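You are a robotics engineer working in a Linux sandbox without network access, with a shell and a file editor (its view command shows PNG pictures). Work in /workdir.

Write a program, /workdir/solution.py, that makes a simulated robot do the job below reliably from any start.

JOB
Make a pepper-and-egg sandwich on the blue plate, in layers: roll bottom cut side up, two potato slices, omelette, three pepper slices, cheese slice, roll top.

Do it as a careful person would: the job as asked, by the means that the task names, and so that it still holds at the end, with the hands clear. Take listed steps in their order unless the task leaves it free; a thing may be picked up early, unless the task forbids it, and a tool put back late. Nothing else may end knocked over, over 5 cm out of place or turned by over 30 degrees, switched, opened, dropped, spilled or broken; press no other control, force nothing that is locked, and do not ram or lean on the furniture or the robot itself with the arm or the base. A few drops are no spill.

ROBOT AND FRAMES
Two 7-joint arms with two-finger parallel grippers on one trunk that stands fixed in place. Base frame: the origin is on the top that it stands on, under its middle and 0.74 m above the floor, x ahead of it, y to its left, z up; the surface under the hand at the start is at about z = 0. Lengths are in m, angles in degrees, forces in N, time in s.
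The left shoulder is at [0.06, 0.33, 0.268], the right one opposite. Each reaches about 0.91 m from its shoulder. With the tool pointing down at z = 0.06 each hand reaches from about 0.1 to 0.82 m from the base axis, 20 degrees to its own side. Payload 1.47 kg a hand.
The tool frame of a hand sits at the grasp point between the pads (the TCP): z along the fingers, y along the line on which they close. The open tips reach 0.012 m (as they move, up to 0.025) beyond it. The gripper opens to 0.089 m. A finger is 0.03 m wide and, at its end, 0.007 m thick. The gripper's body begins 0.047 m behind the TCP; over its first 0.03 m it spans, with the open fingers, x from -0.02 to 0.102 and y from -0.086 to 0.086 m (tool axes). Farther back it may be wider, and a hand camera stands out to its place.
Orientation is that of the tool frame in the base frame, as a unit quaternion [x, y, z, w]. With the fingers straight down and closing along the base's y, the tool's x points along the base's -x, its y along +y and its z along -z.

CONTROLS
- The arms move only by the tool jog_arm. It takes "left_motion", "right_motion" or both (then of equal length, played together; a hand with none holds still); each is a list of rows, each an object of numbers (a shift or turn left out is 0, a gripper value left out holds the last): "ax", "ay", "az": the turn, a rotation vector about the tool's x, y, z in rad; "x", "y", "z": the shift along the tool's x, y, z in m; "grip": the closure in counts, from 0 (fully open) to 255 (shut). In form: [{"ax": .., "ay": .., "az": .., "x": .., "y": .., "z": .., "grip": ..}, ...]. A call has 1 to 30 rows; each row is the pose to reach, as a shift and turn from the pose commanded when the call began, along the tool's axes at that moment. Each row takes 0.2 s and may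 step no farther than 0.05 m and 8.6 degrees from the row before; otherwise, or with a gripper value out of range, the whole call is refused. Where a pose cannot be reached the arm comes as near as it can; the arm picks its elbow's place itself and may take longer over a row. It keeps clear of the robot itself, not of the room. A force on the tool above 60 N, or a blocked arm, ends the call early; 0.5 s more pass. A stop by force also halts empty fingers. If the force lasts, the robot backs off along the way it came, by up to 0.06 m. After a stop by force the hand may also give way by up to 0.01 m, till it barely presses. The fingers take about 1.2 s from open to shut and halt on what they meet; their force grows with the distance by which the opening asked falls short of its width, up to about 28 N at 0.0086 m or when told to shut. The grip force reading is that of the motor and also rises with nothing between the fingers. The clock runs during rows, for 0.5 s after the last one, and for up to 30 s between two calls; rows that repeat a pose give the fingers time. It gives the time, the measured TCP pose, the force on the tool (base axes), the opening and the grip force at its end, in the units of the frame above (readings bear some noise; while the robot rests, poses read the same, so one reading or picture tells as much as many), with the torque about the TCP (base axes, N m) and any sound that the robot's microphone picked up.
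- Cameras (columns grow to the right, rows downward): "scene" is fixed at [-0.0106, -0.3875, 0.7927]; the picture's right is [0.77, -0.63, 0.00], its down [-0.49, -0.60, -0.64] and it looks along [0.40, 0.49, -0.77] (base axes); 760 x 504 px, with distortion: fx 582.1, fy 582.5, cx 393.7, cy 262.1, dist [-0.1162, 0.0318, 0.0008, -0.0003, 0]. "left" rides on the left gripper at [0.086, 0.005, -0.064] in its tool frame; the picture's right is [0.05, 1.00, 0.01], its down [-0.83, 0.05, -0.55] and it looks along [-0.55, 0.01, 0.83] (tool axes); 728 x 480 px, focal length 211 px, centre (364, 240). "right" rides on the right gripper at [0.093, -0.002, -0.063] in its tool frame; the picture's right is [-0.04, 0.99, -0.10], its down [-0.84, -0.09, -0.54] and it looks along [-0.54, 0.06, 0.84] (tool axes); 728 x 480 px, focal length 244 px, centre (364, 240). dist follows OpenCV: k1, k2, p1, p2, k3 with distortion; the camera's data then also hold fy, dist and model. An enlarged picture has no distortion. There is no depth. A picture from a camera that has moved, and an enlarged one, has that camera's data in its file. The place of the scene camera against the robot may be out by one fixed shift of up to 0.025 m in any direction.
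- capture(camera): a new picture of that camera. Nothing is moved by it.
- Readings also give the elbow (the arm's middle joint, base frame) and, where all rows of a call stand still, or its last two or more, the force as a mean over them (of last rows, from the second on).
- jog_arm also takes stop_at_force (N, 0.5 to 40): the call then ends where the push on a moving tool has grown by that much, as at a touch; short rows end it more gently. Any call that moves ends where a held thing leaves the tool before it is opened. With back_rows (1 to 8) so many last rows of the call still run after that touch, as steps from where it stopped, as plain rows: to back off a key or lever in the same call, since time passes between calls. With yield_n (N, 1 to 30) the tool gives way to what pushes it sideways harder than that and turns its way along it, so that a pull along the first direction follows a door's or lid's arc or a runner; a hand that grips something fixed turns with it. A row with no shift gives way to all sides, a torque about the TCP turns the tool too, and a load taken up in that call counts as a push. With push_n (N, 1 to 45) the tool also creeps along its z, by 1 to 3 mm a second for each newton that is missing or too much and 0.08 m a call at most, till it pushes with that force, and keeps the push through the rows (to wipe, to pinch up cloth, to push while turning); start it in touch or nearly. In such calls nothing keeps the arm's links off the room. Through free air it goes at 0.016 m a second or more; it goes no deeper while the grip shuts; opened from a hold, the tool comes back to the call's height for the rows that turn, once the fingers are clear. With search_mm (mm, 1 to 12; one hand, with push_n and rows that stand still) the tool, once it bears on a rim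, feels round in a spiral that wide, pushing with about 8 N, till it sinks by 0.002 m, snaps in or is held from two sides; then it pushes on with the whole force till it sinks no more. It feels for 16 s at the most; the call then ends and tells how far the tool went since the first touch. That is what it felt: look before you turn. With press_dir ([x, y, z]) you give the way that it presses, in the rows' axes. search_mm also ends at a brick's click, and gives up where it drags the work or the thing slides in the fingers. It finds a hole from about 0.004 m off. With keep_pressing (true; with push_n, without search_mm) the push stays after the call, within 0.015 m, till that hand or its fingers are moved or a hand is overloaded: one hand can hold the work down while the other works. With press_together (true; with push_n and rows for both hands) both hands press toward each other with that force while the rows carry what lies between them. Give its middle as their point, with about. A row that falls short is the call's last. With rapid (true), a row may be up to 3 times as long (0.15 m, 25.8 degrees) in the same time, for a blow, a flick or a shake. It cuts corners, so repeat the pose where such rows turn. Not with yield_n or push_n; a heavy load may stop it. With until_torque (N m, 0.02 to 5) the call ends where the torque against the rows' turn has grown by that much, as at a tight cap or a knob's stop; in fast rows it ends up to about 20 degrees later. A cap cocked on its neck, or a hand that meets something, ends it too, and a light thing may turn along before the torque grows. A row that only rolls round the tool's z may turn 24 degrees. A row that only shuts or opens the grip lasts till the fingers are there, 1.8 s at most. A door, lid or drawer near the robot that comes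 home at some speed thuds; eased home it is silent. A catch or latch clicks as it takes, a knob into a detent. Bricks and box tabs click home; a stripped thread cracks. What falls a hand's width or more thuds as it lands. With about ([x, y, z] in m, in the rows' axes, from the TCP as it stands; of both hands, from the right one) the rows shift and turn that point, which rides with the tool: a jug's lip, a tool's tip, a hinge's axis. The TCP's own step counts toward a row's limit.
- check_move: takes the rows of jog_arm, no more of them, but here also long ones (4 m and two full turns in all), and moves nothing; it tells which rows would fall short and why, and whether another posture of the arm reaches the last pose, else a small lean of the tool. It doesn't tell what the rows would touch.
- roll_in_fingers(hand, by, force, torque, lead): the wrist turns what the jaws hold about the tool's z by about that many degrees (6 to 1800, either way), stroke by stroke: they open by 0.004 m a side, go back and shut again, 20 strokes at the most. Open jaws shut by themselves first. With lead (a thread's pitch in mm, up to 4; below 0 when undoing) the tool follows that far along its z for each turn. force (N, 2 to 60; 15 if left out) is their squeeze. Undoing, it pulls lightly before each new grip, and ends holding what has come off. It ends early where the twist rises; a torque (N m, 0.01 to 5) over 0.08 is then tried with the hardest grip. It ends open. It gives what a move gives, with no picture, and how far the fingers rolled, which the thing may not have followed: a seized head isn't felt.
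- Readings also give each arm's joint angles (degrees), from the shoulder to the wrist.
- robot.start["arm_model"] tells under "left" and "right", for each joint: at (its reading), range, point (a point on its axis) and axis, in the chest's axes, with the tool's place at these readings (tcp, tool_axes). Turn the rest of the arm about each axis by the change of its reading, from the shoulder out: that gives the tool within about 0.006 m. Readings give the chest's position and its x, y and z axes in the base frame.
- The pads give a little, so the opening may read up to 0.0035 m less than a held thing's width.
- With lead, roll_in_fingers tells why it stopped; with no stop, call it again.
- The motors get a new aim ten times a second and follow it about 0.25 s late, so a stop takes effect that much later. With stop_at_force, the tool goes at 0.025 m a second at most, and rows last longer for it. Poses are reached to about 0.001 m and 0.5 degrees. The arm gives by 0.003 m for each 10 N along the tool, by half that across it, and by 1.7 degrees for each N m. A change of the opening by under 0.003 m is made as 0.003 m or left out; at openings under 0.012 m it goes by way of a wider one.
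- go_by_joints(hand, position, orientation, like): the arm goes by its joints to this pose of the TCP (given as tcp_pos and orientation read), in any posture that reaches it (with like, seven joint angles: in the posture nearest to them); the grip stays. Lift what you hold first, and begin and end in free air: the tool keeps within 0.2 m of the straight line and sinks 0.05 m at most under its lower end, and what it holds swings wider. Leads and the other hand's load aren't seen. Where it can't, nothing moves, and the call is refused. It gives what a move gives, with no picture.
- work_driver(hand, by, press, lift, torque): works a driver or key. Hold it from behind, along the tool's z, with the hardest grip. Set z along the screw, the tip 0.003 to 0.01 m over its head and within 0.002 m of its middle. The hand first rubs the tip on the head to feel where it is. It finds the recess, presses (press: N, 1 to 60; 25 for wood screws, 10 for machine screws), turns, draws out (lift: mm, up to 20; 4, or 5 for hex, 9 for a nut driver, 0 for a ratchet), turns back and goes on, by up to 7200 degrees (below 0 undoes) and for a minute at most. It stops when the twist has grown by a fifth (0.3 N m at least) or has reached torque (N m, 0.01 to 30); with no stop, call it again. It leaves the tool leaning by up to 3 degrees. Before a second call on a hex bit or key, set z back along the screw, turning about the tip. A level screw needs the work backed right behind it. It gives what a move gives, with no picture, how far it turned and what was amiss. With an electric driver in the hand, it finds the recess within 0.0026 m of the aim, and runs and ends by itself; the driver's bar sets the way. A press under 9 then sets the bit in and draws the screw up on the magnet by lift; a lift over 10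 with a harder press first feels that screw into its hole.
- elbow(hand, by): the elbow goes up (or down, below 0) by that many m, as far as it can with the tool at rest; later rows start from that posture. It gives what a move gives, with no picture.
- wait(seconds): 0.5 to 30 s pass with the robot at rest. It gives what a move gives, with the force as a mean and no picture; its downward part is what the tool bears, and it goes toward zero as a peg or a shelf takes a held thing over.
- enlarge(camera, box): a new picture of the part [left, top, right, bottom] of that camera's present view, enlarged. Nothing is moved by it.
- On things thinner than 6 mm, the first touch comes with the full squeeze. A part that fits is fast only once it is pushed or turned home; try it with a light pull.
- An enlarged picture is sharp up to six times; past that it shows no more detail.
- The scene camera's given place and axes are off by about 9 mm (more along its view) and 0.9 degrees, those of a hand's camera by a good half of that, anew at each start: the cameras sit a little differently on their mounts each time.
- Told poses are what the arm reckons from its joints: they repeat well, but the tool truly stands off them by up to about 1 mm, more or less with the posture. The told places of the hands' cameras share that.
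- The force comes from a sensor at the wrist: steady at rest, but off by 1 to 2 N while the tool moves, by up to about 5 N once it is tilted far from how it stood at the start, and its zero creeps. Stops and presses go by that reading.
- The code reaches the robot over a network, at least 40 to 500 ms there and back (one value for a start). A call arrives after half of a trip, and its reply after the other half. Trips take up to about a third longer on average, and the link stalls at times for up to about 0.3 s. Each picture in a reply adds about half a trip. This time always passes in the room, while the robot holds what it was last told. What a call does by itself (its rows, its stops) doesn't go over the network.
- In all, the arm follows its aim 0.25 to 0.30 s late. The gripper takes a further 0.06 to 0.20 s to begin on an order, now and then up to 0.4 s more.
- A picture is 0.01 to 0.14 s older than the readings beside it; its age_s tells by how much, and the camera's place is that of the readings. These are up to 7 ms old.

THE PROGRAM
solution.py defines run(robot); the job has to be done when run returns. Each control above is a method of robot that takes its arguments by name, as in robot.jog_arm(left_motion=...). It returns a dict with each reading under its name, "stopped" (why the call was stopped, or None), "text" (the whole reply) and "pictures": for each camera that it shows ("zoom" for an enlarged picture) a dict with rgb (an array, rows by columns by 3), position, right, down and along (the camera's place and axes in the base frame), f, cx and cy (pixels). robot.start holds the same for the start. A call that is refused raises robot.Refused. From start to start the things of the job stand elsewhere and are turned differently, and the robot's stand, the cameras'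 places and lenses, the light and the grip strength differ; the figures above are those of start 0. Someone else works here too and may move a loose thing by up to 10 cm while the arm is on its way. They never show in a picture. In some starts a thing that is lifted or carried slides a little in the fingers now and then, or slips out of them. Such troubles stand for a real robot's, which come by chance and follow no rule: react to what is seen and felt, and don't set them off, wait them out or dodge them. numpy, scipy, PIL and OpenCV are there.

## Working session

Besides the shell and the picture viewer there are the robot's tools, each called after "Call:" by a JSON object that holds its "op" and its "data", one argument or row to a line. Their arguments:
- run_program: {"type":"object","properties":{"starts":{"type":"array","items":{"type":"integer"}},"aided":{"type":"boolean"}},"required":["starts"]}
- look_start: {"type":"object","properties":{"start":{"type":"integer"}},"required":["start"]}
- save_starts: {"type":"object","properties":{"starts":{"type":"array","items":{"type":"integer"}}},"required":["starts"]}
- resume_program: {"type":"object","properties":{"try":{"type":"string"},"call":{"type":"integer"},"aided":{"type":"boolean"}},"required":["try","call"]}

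Start 0 reads:
time: 0.0
left_tcp_pos: [0.3743, 0.1153, 0.3022]
left_orientation: [0.0, 1.0, 0.0, 0.0]
left_force: [0.0, 0.0, 0.0]
left_torque: [0.0, 0.0, 0.0]
left_gripper_width: 0.0887
left_gripper_force: 0.2
left_joint angles: [49.8, -19.7, -13.2, 123.9, -4.5, 75.3, -141.5]
left_elbow: [0.036, 0.3759, 0.5609]
right_tcp_pos: [0.3911, -0.248, 0.3333]
right_orientation: [0.0, 1.0, 0.0, 0.0]
right_force: [0.0, 0.0, 0.0]
right_torque: [0.0, 0.0, 0.0]
right_gripper_width: 0.0887
right_gripper_force: 0.0
right_joint angles: [63.6, -35.5, -36.0, 124.2, -20.0, 86.0, -145.6]
right_elbow: [0.027, -0.465, 0.531]
chest position: [0.0002, 0.0, 0.268]
chest axes: [[1.0, 0.0, 0.0], [0.0, 1.0, 0.0], [0.0, 0.0, 1.0]]
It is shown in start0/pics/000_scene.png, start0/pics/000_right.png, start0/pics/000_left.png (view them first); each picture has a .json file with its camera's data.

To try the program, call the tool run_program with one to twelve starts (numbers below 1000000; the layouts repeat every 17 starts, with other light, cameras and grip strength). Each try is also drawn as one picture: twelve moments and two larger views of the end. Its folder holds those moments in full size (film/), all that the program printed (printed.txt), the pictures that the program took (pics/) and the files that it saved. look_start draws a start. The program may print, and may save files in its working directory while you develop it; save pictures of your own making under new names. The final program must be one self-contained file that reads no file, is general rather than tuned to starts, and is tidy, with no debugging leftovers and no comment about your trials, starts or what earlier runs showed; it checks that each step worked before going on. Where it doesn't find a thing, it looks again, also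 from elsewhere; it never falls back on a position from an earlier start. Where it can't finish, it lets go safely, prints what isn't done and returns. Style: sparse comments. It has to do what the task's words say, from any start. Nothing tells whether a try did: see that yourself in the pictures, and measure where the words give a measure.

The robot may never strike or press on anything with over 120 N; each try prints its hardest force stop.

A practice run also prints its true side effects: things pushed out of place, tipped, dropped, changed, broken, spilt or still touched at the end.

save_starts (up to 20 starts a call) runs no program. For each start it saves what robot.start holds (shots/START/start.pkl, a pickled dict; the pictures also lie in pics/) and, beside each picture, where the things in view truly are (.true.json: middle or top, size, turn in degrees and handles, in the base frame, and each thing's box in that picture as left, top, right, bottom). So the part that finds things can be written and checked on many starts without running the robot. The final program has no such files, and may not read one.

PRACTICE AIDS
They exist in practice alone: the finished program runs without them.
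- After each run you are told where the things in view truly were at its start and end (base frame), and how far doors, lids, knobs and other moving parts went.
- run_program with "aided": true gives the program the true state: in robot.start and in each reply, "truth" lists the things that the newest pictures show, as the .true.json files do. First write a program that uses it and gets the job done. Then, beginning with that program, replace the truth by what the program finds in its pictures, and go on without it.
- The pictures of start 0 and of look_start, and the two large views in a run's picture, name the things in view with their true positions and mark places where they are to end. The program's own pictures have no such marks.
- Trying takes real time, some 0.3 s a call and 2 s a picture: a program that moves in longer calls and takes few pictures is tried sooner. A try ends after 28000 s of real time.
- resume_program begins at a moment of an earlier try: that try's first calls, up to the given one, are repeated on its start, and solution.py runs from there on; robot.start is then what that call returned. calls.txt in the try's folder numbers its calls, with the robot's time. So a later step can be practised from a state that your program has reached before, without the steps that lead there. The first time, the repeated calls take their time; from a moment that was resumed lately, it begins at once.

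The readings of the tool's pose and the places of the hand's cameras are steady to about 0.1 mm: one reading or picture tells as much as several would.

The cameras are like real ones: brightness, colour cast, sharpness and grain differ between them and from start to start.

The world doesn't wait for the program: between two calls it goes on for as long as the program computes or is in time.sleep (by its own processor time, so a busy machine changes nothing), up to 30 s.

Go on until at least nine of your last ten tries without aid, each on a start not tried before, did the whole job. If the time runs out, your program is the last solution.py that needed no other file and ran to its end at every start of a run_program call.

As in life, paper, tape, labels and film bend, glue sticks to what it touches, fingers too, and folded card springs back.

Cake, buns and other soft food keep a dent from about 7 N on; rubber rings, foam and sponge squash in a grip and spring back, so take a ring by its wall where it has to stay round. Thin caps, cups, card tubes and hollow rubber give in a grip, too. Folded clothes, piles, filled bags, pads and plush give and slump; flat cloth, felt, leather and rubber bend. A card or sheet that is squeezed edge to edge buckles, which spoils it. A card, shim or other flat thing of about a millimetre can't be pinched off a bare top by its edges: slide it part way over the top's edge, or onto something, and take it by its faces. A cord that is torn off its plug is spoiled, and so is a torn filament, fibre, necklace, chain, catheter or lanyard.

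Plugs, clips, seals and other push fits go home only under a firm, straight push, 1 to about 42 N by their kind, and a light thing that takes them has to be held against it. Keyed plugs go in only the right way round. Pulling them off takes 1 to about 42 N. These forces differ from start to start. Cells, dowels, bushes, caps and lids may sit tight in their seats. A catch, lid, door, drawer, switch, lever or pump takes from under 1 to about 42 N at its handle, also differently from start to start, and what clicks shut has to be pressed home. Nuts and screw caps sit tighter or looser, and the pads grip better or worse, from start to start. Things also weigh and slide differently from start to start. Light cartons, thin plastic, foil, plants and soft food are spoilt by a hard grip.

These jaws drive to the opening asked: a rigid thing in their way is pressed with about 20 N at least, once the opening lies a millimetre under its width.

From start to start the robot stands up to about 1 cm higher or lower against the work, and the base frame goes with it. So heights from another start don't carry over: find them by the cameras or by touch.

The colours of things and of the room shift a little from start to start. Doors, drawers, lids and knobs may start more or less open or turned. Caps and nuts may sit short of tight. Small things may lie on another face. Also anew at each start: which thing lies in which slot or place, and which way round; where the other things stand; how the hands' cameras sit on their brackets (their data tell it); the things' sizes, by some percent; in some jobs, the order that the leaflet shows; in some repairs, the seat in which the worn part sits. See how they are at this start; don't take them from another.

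```bash
cd /workdir && ls -laR . | head -50 && cat start0/pics/*.json && nproc && free -g && python3 -V
```

```text
.:
total 16
drwxr-xr-x  4 agent agent 4096 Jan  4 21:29 .
drwxr-xr-x 22 root  root  4096 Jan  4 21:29 ..
drwxr-xr-x  2 agent agent 4096 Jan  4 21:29 pics
drwxr-xr-x  3 agent agent 4096 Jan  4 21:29 start0

./pics:
total 8
drwxr-xr-x 2 agent agent 4096 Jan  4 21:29 .
drwxr-xr-x 4 agent agent 4096 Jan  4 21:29 ..

./start0:
total 12
drwxr-xr-x 3 agent agent 4096 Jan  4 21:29 .
drwxr-xr-x 4 agent agent 4096 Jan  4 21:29 ..
drwxr-xr-x 2 agent agent 4096 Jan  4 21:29 pics

./start0/pics:
total 1308
drwxr-xr-x 2 agent agent   4096 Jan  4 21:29 .
drwxr-xr-x 3 agent agent   4096 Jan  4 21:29 ..
-rw-r--r-- 1 agent agent    198 Jan  1  1970 000_left.json
-rw-r--r-- 1 agent agent 430268 Jan  1  1970 000_left.png
-rw-r--r-- 1 agent agent    197 Jan  1  1970 000_right.json
-rw-r--r-- 1 agent agent 370270 Jan  1  1970 000_right.png
-rw-r--r-- 1 agent agent    278 Jan  1  1970 000_scene.json
-rw-r--r-- 1 agent agent 509874 Jan  1  1970 000_scene.png
{"position": [0.2874, 0.1205, 0.3662], "right": [-0.0456, 0.9988, -0.0149], "down": [0.8318, 0.0463, 0.5531], "along": [0.5532, 0.0128, -0.833], "f": 211.4, "cx": 364.0, "cy": 240.0, "age_s": 0.044}{"position": [0.2984, -0.251, 0.3977], "right": [0.0439, 0.9936, 0.104], "down": [0.8385, -0.0932, 0.5368], "along": [0.5432, 0.0635, -0.8373], "f": 243.8, "cx": 364.0, "cy": 240.0, "age_s": 0.032}{"position": [-0.0106, -0.3875, 0.7927], "right": [0.7742, -0.6329, 0.0], "down": [-0.4889, -0.5981, -0.635], "along": [0.4019, 0.4917, -0.7725], "f": 582.1, "cx": 393.7, "cy": 262.1, "fy": 582.5, "dist": [-0.1162, 0.0318, 0.0008, -0.0003, 0], "model": "radial", "age_s": 0.048}2
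               total        used        free      shared  buff/cache   available
Mem:               3           0           3           0           0           3
Swap:              0           0           0
Python 3.13.15
```

View /workdir/start0/pics/000_scene.png

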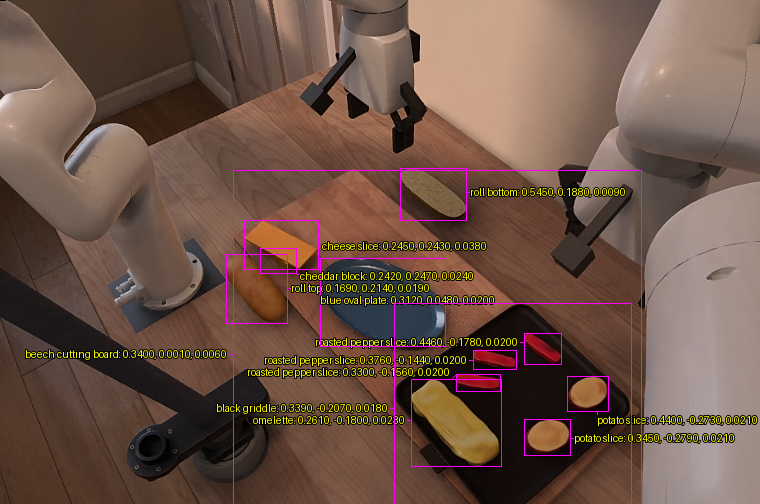

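View /workdir/start0/pics/000_right.png

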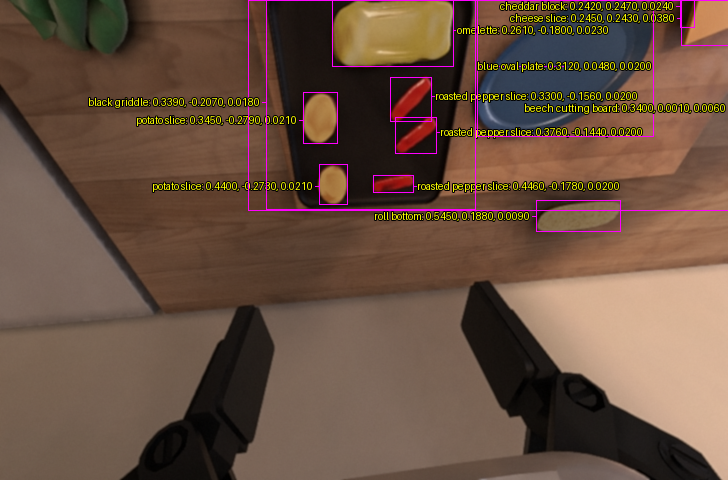

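View /workdir/start0/pics/000_left.png

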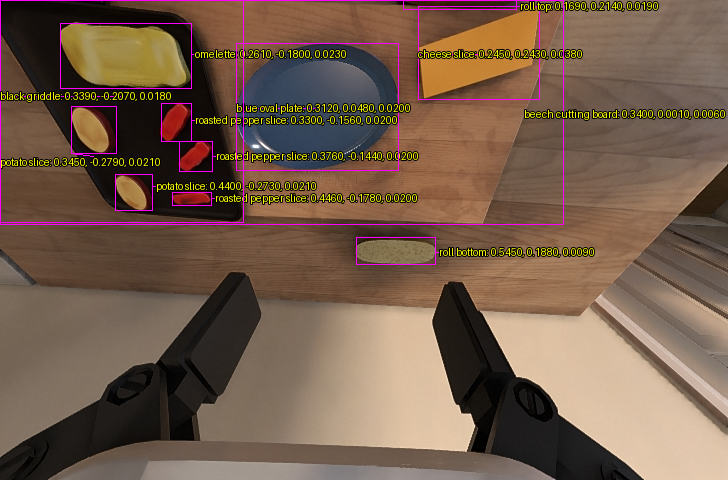

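Call:
{"op": "save_starts", "data": {
  "starts": [0,1,2,3,4,5,6,7,8,9,10,11,12,13,14,15,16,17,18,19]
}}

```text
shots/0: start.pkl, pics/000_scene.true.json, pics/000_right.true.json, pics/000_left.true.json
shots/1: start.pkl, pics/000_scene.true.json, pics/000_right.true.json, pics/000_left.true.json
shots/2: start.pkl, pics/000_scene.true.json, pics/000_right.true.json, pics/000_left.true.json
shots/3: start.pkl, pics/000_scene.true.json, pics/000_right.true.json, pics/000_left.true.json
shots/4: start.pkl, pics/000_scene.true.json, pics/000_right.true.json, pics/000_left.true.json
shots/5: start.pkl, pics/000_scene.true.json, pics/000_right.true.json, pics/000_left.true.json
shots/6: start.pkl, pics/000_scene.true.json, pics/000_right.true.json, pics/000_left.true.json
shots/7: start.pkl, pics/000_scene.true.json, pics/000_right.true.json, pics/000_left.true.json
shots/8: start.pkl, pics/000_scene.true.json, pics/000_right.true.json, pics/000_left.true.json
shots/9: start.pkl, pics/000_scene.true.json, pics/000_right.true.json, pics/000_left.true.json
shots/10: start.pkl, pics/000_scene.true.json, pics/000_right.true.json, pics/000_left.true.json
shots/11: start.pkl, pics/000_scene.true.json, pics/000_right.true.json, pics/000_left.true.json
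shots/12: start.pkl, pics/000_scene.true.json, pics/000_right.true.json, pics/000_left.true.json
shots/13: start.pkl, pics/000_scene.true.json, pics/000_right.true.json, pics/000_left.true.json
shots/14: start.pkl, pics/000_scene.true.json, pics/000_right.true.json, pics/000_left.true.json
shots/15: start.pkl, pics/000_scene.true.json, pics/000_right.true.json, pics/000_left.true.json
shots/16: start.pkl, pics/000_scene.true.json, pics/000_right.true.json, pics/000_left.true.json
shots/17: start.pkl, pics/000_scene.true.json, pics/000_right.true.json, pics/000_left.true.json
shots/18: start.pkl, pics/000_scene.true.json, pics/000_right.true.json, pics/000_left.true.json
shots/19: start.pkl, pics/000_scene.true.json, pics/000_right.true.json, pics/000_left.true.json
```

```bash
cd /workdir && ls shots/0 shots/0/pics && cat shots/0/pics/000_scene.true.json && python3 -c "
import pickle
d=pickle.load(open('shots/0/start.pkl','rb'))
for k,v in d.items():
    if k=='pictures':
        for c,p in v.items(): print(c,{a:(b if a!='rgb' else b.shape) for a,b in p.items()})
    else: print(k,repr(v))
"; pip list 2>/dev/null
```

```text
shots/0:
pics
start.pkl

shots/0/pics:
000_left.json
000_left.png
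000_left.true.json
000_right.json
000_right.png
000_right.true.json
000_scene.json
000_scene.png
000_scene.true.json
{"time_s": 0.0, "things": [{"name": "roll bottom", "centre": [0.545, 0.188, 0.009], "size": [0.16, 0.058, 0.017], "yaw": 91.0, "tilt": 0, "foot_top_z": [0.0, 0.017], "box": [400, 168, 466, 220]}, {"name": "potato slice", "centre": [0.345, -0.279, 0.021], "size": [0.063, 0.045, 0.011], "yaw": -19.0, "tilt": 0, "foot_top_z": [0.015, 0.026], "box": [524, 419, 570, 455]}, {"name": "potato slice", "centre": [0.44, -0.273, 0.021], "size": [0.063, 0.045, 0.011], "yaw": -7.0, "tilt": 0, "foot_top_z": [0.015, 0.026], "box": [567, 376, 608, 411]}, {"name": "omelette", "centre": [0.261, -0.18, 0.023], "size": [0.142, 0.058, 0.015], "yaw": 91.0, "tilt": 0, "foot_top_z": [0.015, 0.03], "box": [411, 379, 501, 466]}, {"name": "roasted pepper slice", "centre": [0.33, -0.156, 0.02], "size": [0.064, 0.019, 0.009], "yaw": -48.0, "tilt": 0, "foot_top_z": [0.015, 0.024], "box": [456, 374, 500, 391]}, {"name": "roasted pepper slice", "centre": [0.376, -0.144, 0.02], "size": [0.064, 0.019, 0.009], "yaw": 125.0, "tilt": 0, "foot_top_z": [0.015, 0.024], "box": [473, 350, 516, 369]}, {"name": "roasted pepper slice", "centre": [0.446, -0.178, 0.02], "size": [0.064, 0.019, 0.009], "yaw": -83.0, "tilt": 0, "foot_top_z": [0.015, 0.024], "box": [524, 333, 561, 364]}, {"name": "cheese slice", "centre": [0.245, 0.243, 0.038], "size": [0.125, 0.05, 0.005], "yaw": 107.0, "tilt": 0, "foot_top_z": [0.036, 0.041], "box": [244, 220, 318, 269]}, {"name": "roll top", "centre": [0.169, 0.214, 0.019], "size": [0.16, 0.058, 0.027], "yaw": 90.0, "tilt": 12, "foot_top_z": [0.0, 0.038], "box": [226, 254, 287, 323]}, {"name": "blue oval plate", "centre": [0.312, 0.048, 0.02], "size": [0.228, 0.139, 0.017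], "yaw": -74.0, "tilt": 0, "foot_top_z": [0.011, 0.029], "box": [320, 258, 445, 346]}, {"name": "beech cutting board", "centre": [0.34, 0.001, 0.006], "size": [0.684, 0.28, 0.011], "yaw": -89.0, "tilt": 0, "foot_top_z": [0.0, 0.011], "box": [233, 170, 641, 535]}, {"name": "black griddle", "centre": [0.339, -0.207, 0.018], "size": [0.239, 0.289, 0.012], "yaw": 87.0, "tilt": 0, "foot_top_z": [0.011, 0.024], "box": [394, 303, 631, 519]}, {"name": "cheddar block", "centre": [0.242, 0.247, 0.024], "size": [0.092, 0.037, 0.024], "yaw": 97.0, "tilt": 0, "foot_top_z": [0.011, 0.036], "box": [260, 248, 296, 273]}]}stopped None
text 'time: 0.0\nleft_tcp_pos: [0.3743, 0.1153, 0.3022]\nleft_orientation: [0.0, 1.0, 0.0, 0.0]\nleft_force: [0.0, 0.0, 0.0]\nleft_torque: [0.0, 0.0, 0.0]\nleft_gripper_width: 0.0887\nleft_gripper_force: 0.2\nleft_joint angles: [49.8, -19.7, -13.2, 123.9, -4.5, 75.3, -141.5]\nleft_elbow: [0.036, 0.3759, 0.5609]\nright_tcp_pos: [0.3911, -0.248, 0.3333]\nright_orientation: [0.0, 1.0, 0.0, 0.0]\nright_force: [0.0, 0.0, 0.0]\nright_torque: [0.0, 0.0, 0.0]\nright_gripper_width: 0.0887\nright_gripper_force: 0.0\nright_joint angles: [63.6, -35.5, -36.0, 124.2, -20.0, 86.0, -145.6]\nright_elbow: [0.027, -0.465, 0.531]\nchest position: [0.0002, 0.0, 0.268]\nchest axes: [[1.0, 0.0, 0.0], [0.0, 1.0, 0.0], [0.0, 0.0, 1.0]]'
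time 0.0
left_tcp_pos [0.3743, 0.1153, 0.3022]
left_orientation [0.0, 1.0, 0.0, 0.0]
left_force [0.0, 0.0, 0.0]
left_torque [0.0, 0.0, 0.0]
left_gripper_width 0.0887
left_gripper_force 0.2
left_joint angles [49.8, -19.7, -13.2, 123.9, -4.5, 75.3, -141.5]
left_elbow [0.036, 0.3759, 0.5609]
right_tcp_pos [0.3911, -0.248, 0.3333]
right_orientation [0.0, 1.0, 0.0, 0.0]
right_force [0.0, 0.0, 0.0]
right_torque [0.0, 0.0, 0.0]
right_gripper_width 0.0887
right_gripper_force 0.0
right_joint angles [63.6, -35.5, -36.0, 124.2, -20.0, 86.0, -145.6]
right_elbow [0.027, -0.465, 0.531]
chest position [0.0002, 0.0, 0.268]
chest axes [[1.0, 0.0, 0.0], [0.0, 1.0, 0.0], [0.0, 0.0, 1.0]]
scene {'position': array([-0.0106, -0.3875,  0.7927]), 'right': array([ 0.7742, -0.6329,  0.    ]), 'down': array([-0.4889, -0.5981, -0.635 ]), 'along': array([ 0.4019,  0.4917, -0.7725]), 'f': 582.1, 'cx': 393.7, 'cy': 262.1, 'fy': 582.5, 'dist': array([-0.1162,  0.0318,  0.0008, -0.0003,  0.    ]), 'model': 'radial', 'age_s': 0.048, 'rgb': (504, 760, 3)}
right {'position': array([ 0.2984, -0.251 ,  0.3977]), 'right': array([0.0439, 0.9936, 0.104 ]), 'down': array([ 0.8385, -0.0932,  0.5368]), 'along': array([ 0.5432,  0.0635, -0.8373]), 'f': 243.8, 'cx': 364.0, 'cy': 240.0, 'age_s': 0.032, 'rgb': (480, 728, 3)}
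left {'position': array([0.2874, 0.1205, 0.3662]), 'right': array([-0.0456,  0.9988, -0.0149]), 'down': array([0.8318, 0.0463, 0.5531]), 'along': array([ 0.5532,  0.0128, -0.833 ]), 'f': 211.4, 'cx': 364.0, 'cy': 240.0, 'age_s': 0.044, 'rgb': (480, 728, 3)}
arm_model {'left': {'at': [49.77, -19.68, -13.18, 123.94, -4.51, 75.31, -141.47], 'range': [[-175.0, 175.0], [-116.0, 118.0], [-175.0, 175.0], [-3.0, 181.0], [-175.0, 175.0], [-95.0, 178.0], [-175.0, 175.0]], 'point': [[0.06, 0.33, 0.0], [0.06, 0.33, 0.0], [-0.0037, 0.4053, 0.2759], [0.0365, 0.3763, 0.2931], [0.315, 0.1628, 0.281], [0.315, 0.1628, 0.281], [0.3744, 0.1154, 0.184]], 'axis': [[0.0, 0.0, -1.0], [0.7635, 0.6459, 0.0], [0.2175, -0.2572, -0.9416], [0.6047, 0.7928, -0.0768], [-0.7571, 0.602, 0.2536], [0.6222, 0.7828, -0.0008], [0.0005, 0.0006, 1.0]], 'slides': [False, False, False, False, False, False, False], 'tcp': [0.3743, 0.1153, 0.0342], 'tool_axes': [[-1.0, -0.0008, 0.0005], [-0.0008, 1.0, -0.0006], [-0.0005, -0.0006, -1.0]]}, 'right': {'at': [63.6, -35.45, -36.02, 124.16, -19.96, 86.04, -145.61], 'range': [[-175.0, 175.0], [-116.0, 118.0], [-175.0, 175.0], [-3.0, 181.0], [-175.0, 175.0], [-95.0, 178.0], [-175.0, 175.0]], 'point': [[0.06, -0.33, 0.0], [0.06, -0.33, 0.0], [-0.0156, -0.4822, 0.2387], [0.0275, -0.465, 0.2633], [0.3285, -0.2909, 0.3123], [0.3285, -0.2909, 0.3123], [0.3912, -0.2479, 0.2153]], 'axis': [[0.0, 0.0, 1.0], [-0.8957, 0.4447, 0.0], [-0.2579, -0.5195, 0.8146], [-0.5115, 0.7887, 0.3411], [0.8231, 0.5637, -0.0692], [-0.565, 0.8251, 0.0006], [-0.0005, 0.0004, -1.0]], 'slides': [False, False, False, False, False, False, False], 'tcp': [0.3911, -0.2479, 0.0655], 'tool_axes': [[-1.0, -0.0002, 0.0005], [-0.0002, 1.0, 0.0004], [-0.0005, 0.0004, -1.0]]}}
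```

```bash
cd /workdir && mkdir -p dev && python3 -c "
from PIL import Image,ImageDraw
for k in range(0,20,6):
    W=Image.new('RGB',(760*2,504*3))
    for i in range(6):
        s=k+i
        if s>19: break
        im=Image.open(f'shots/{s}/pics/000_scene.png'); ImageDraw.Draw(im).text((5,5),str(s))
        W.paste(im,((i%2)*760,(i//2)*504))
    W.save(f'dev/sc{k}.png')
"
```

```text
(no output)
```

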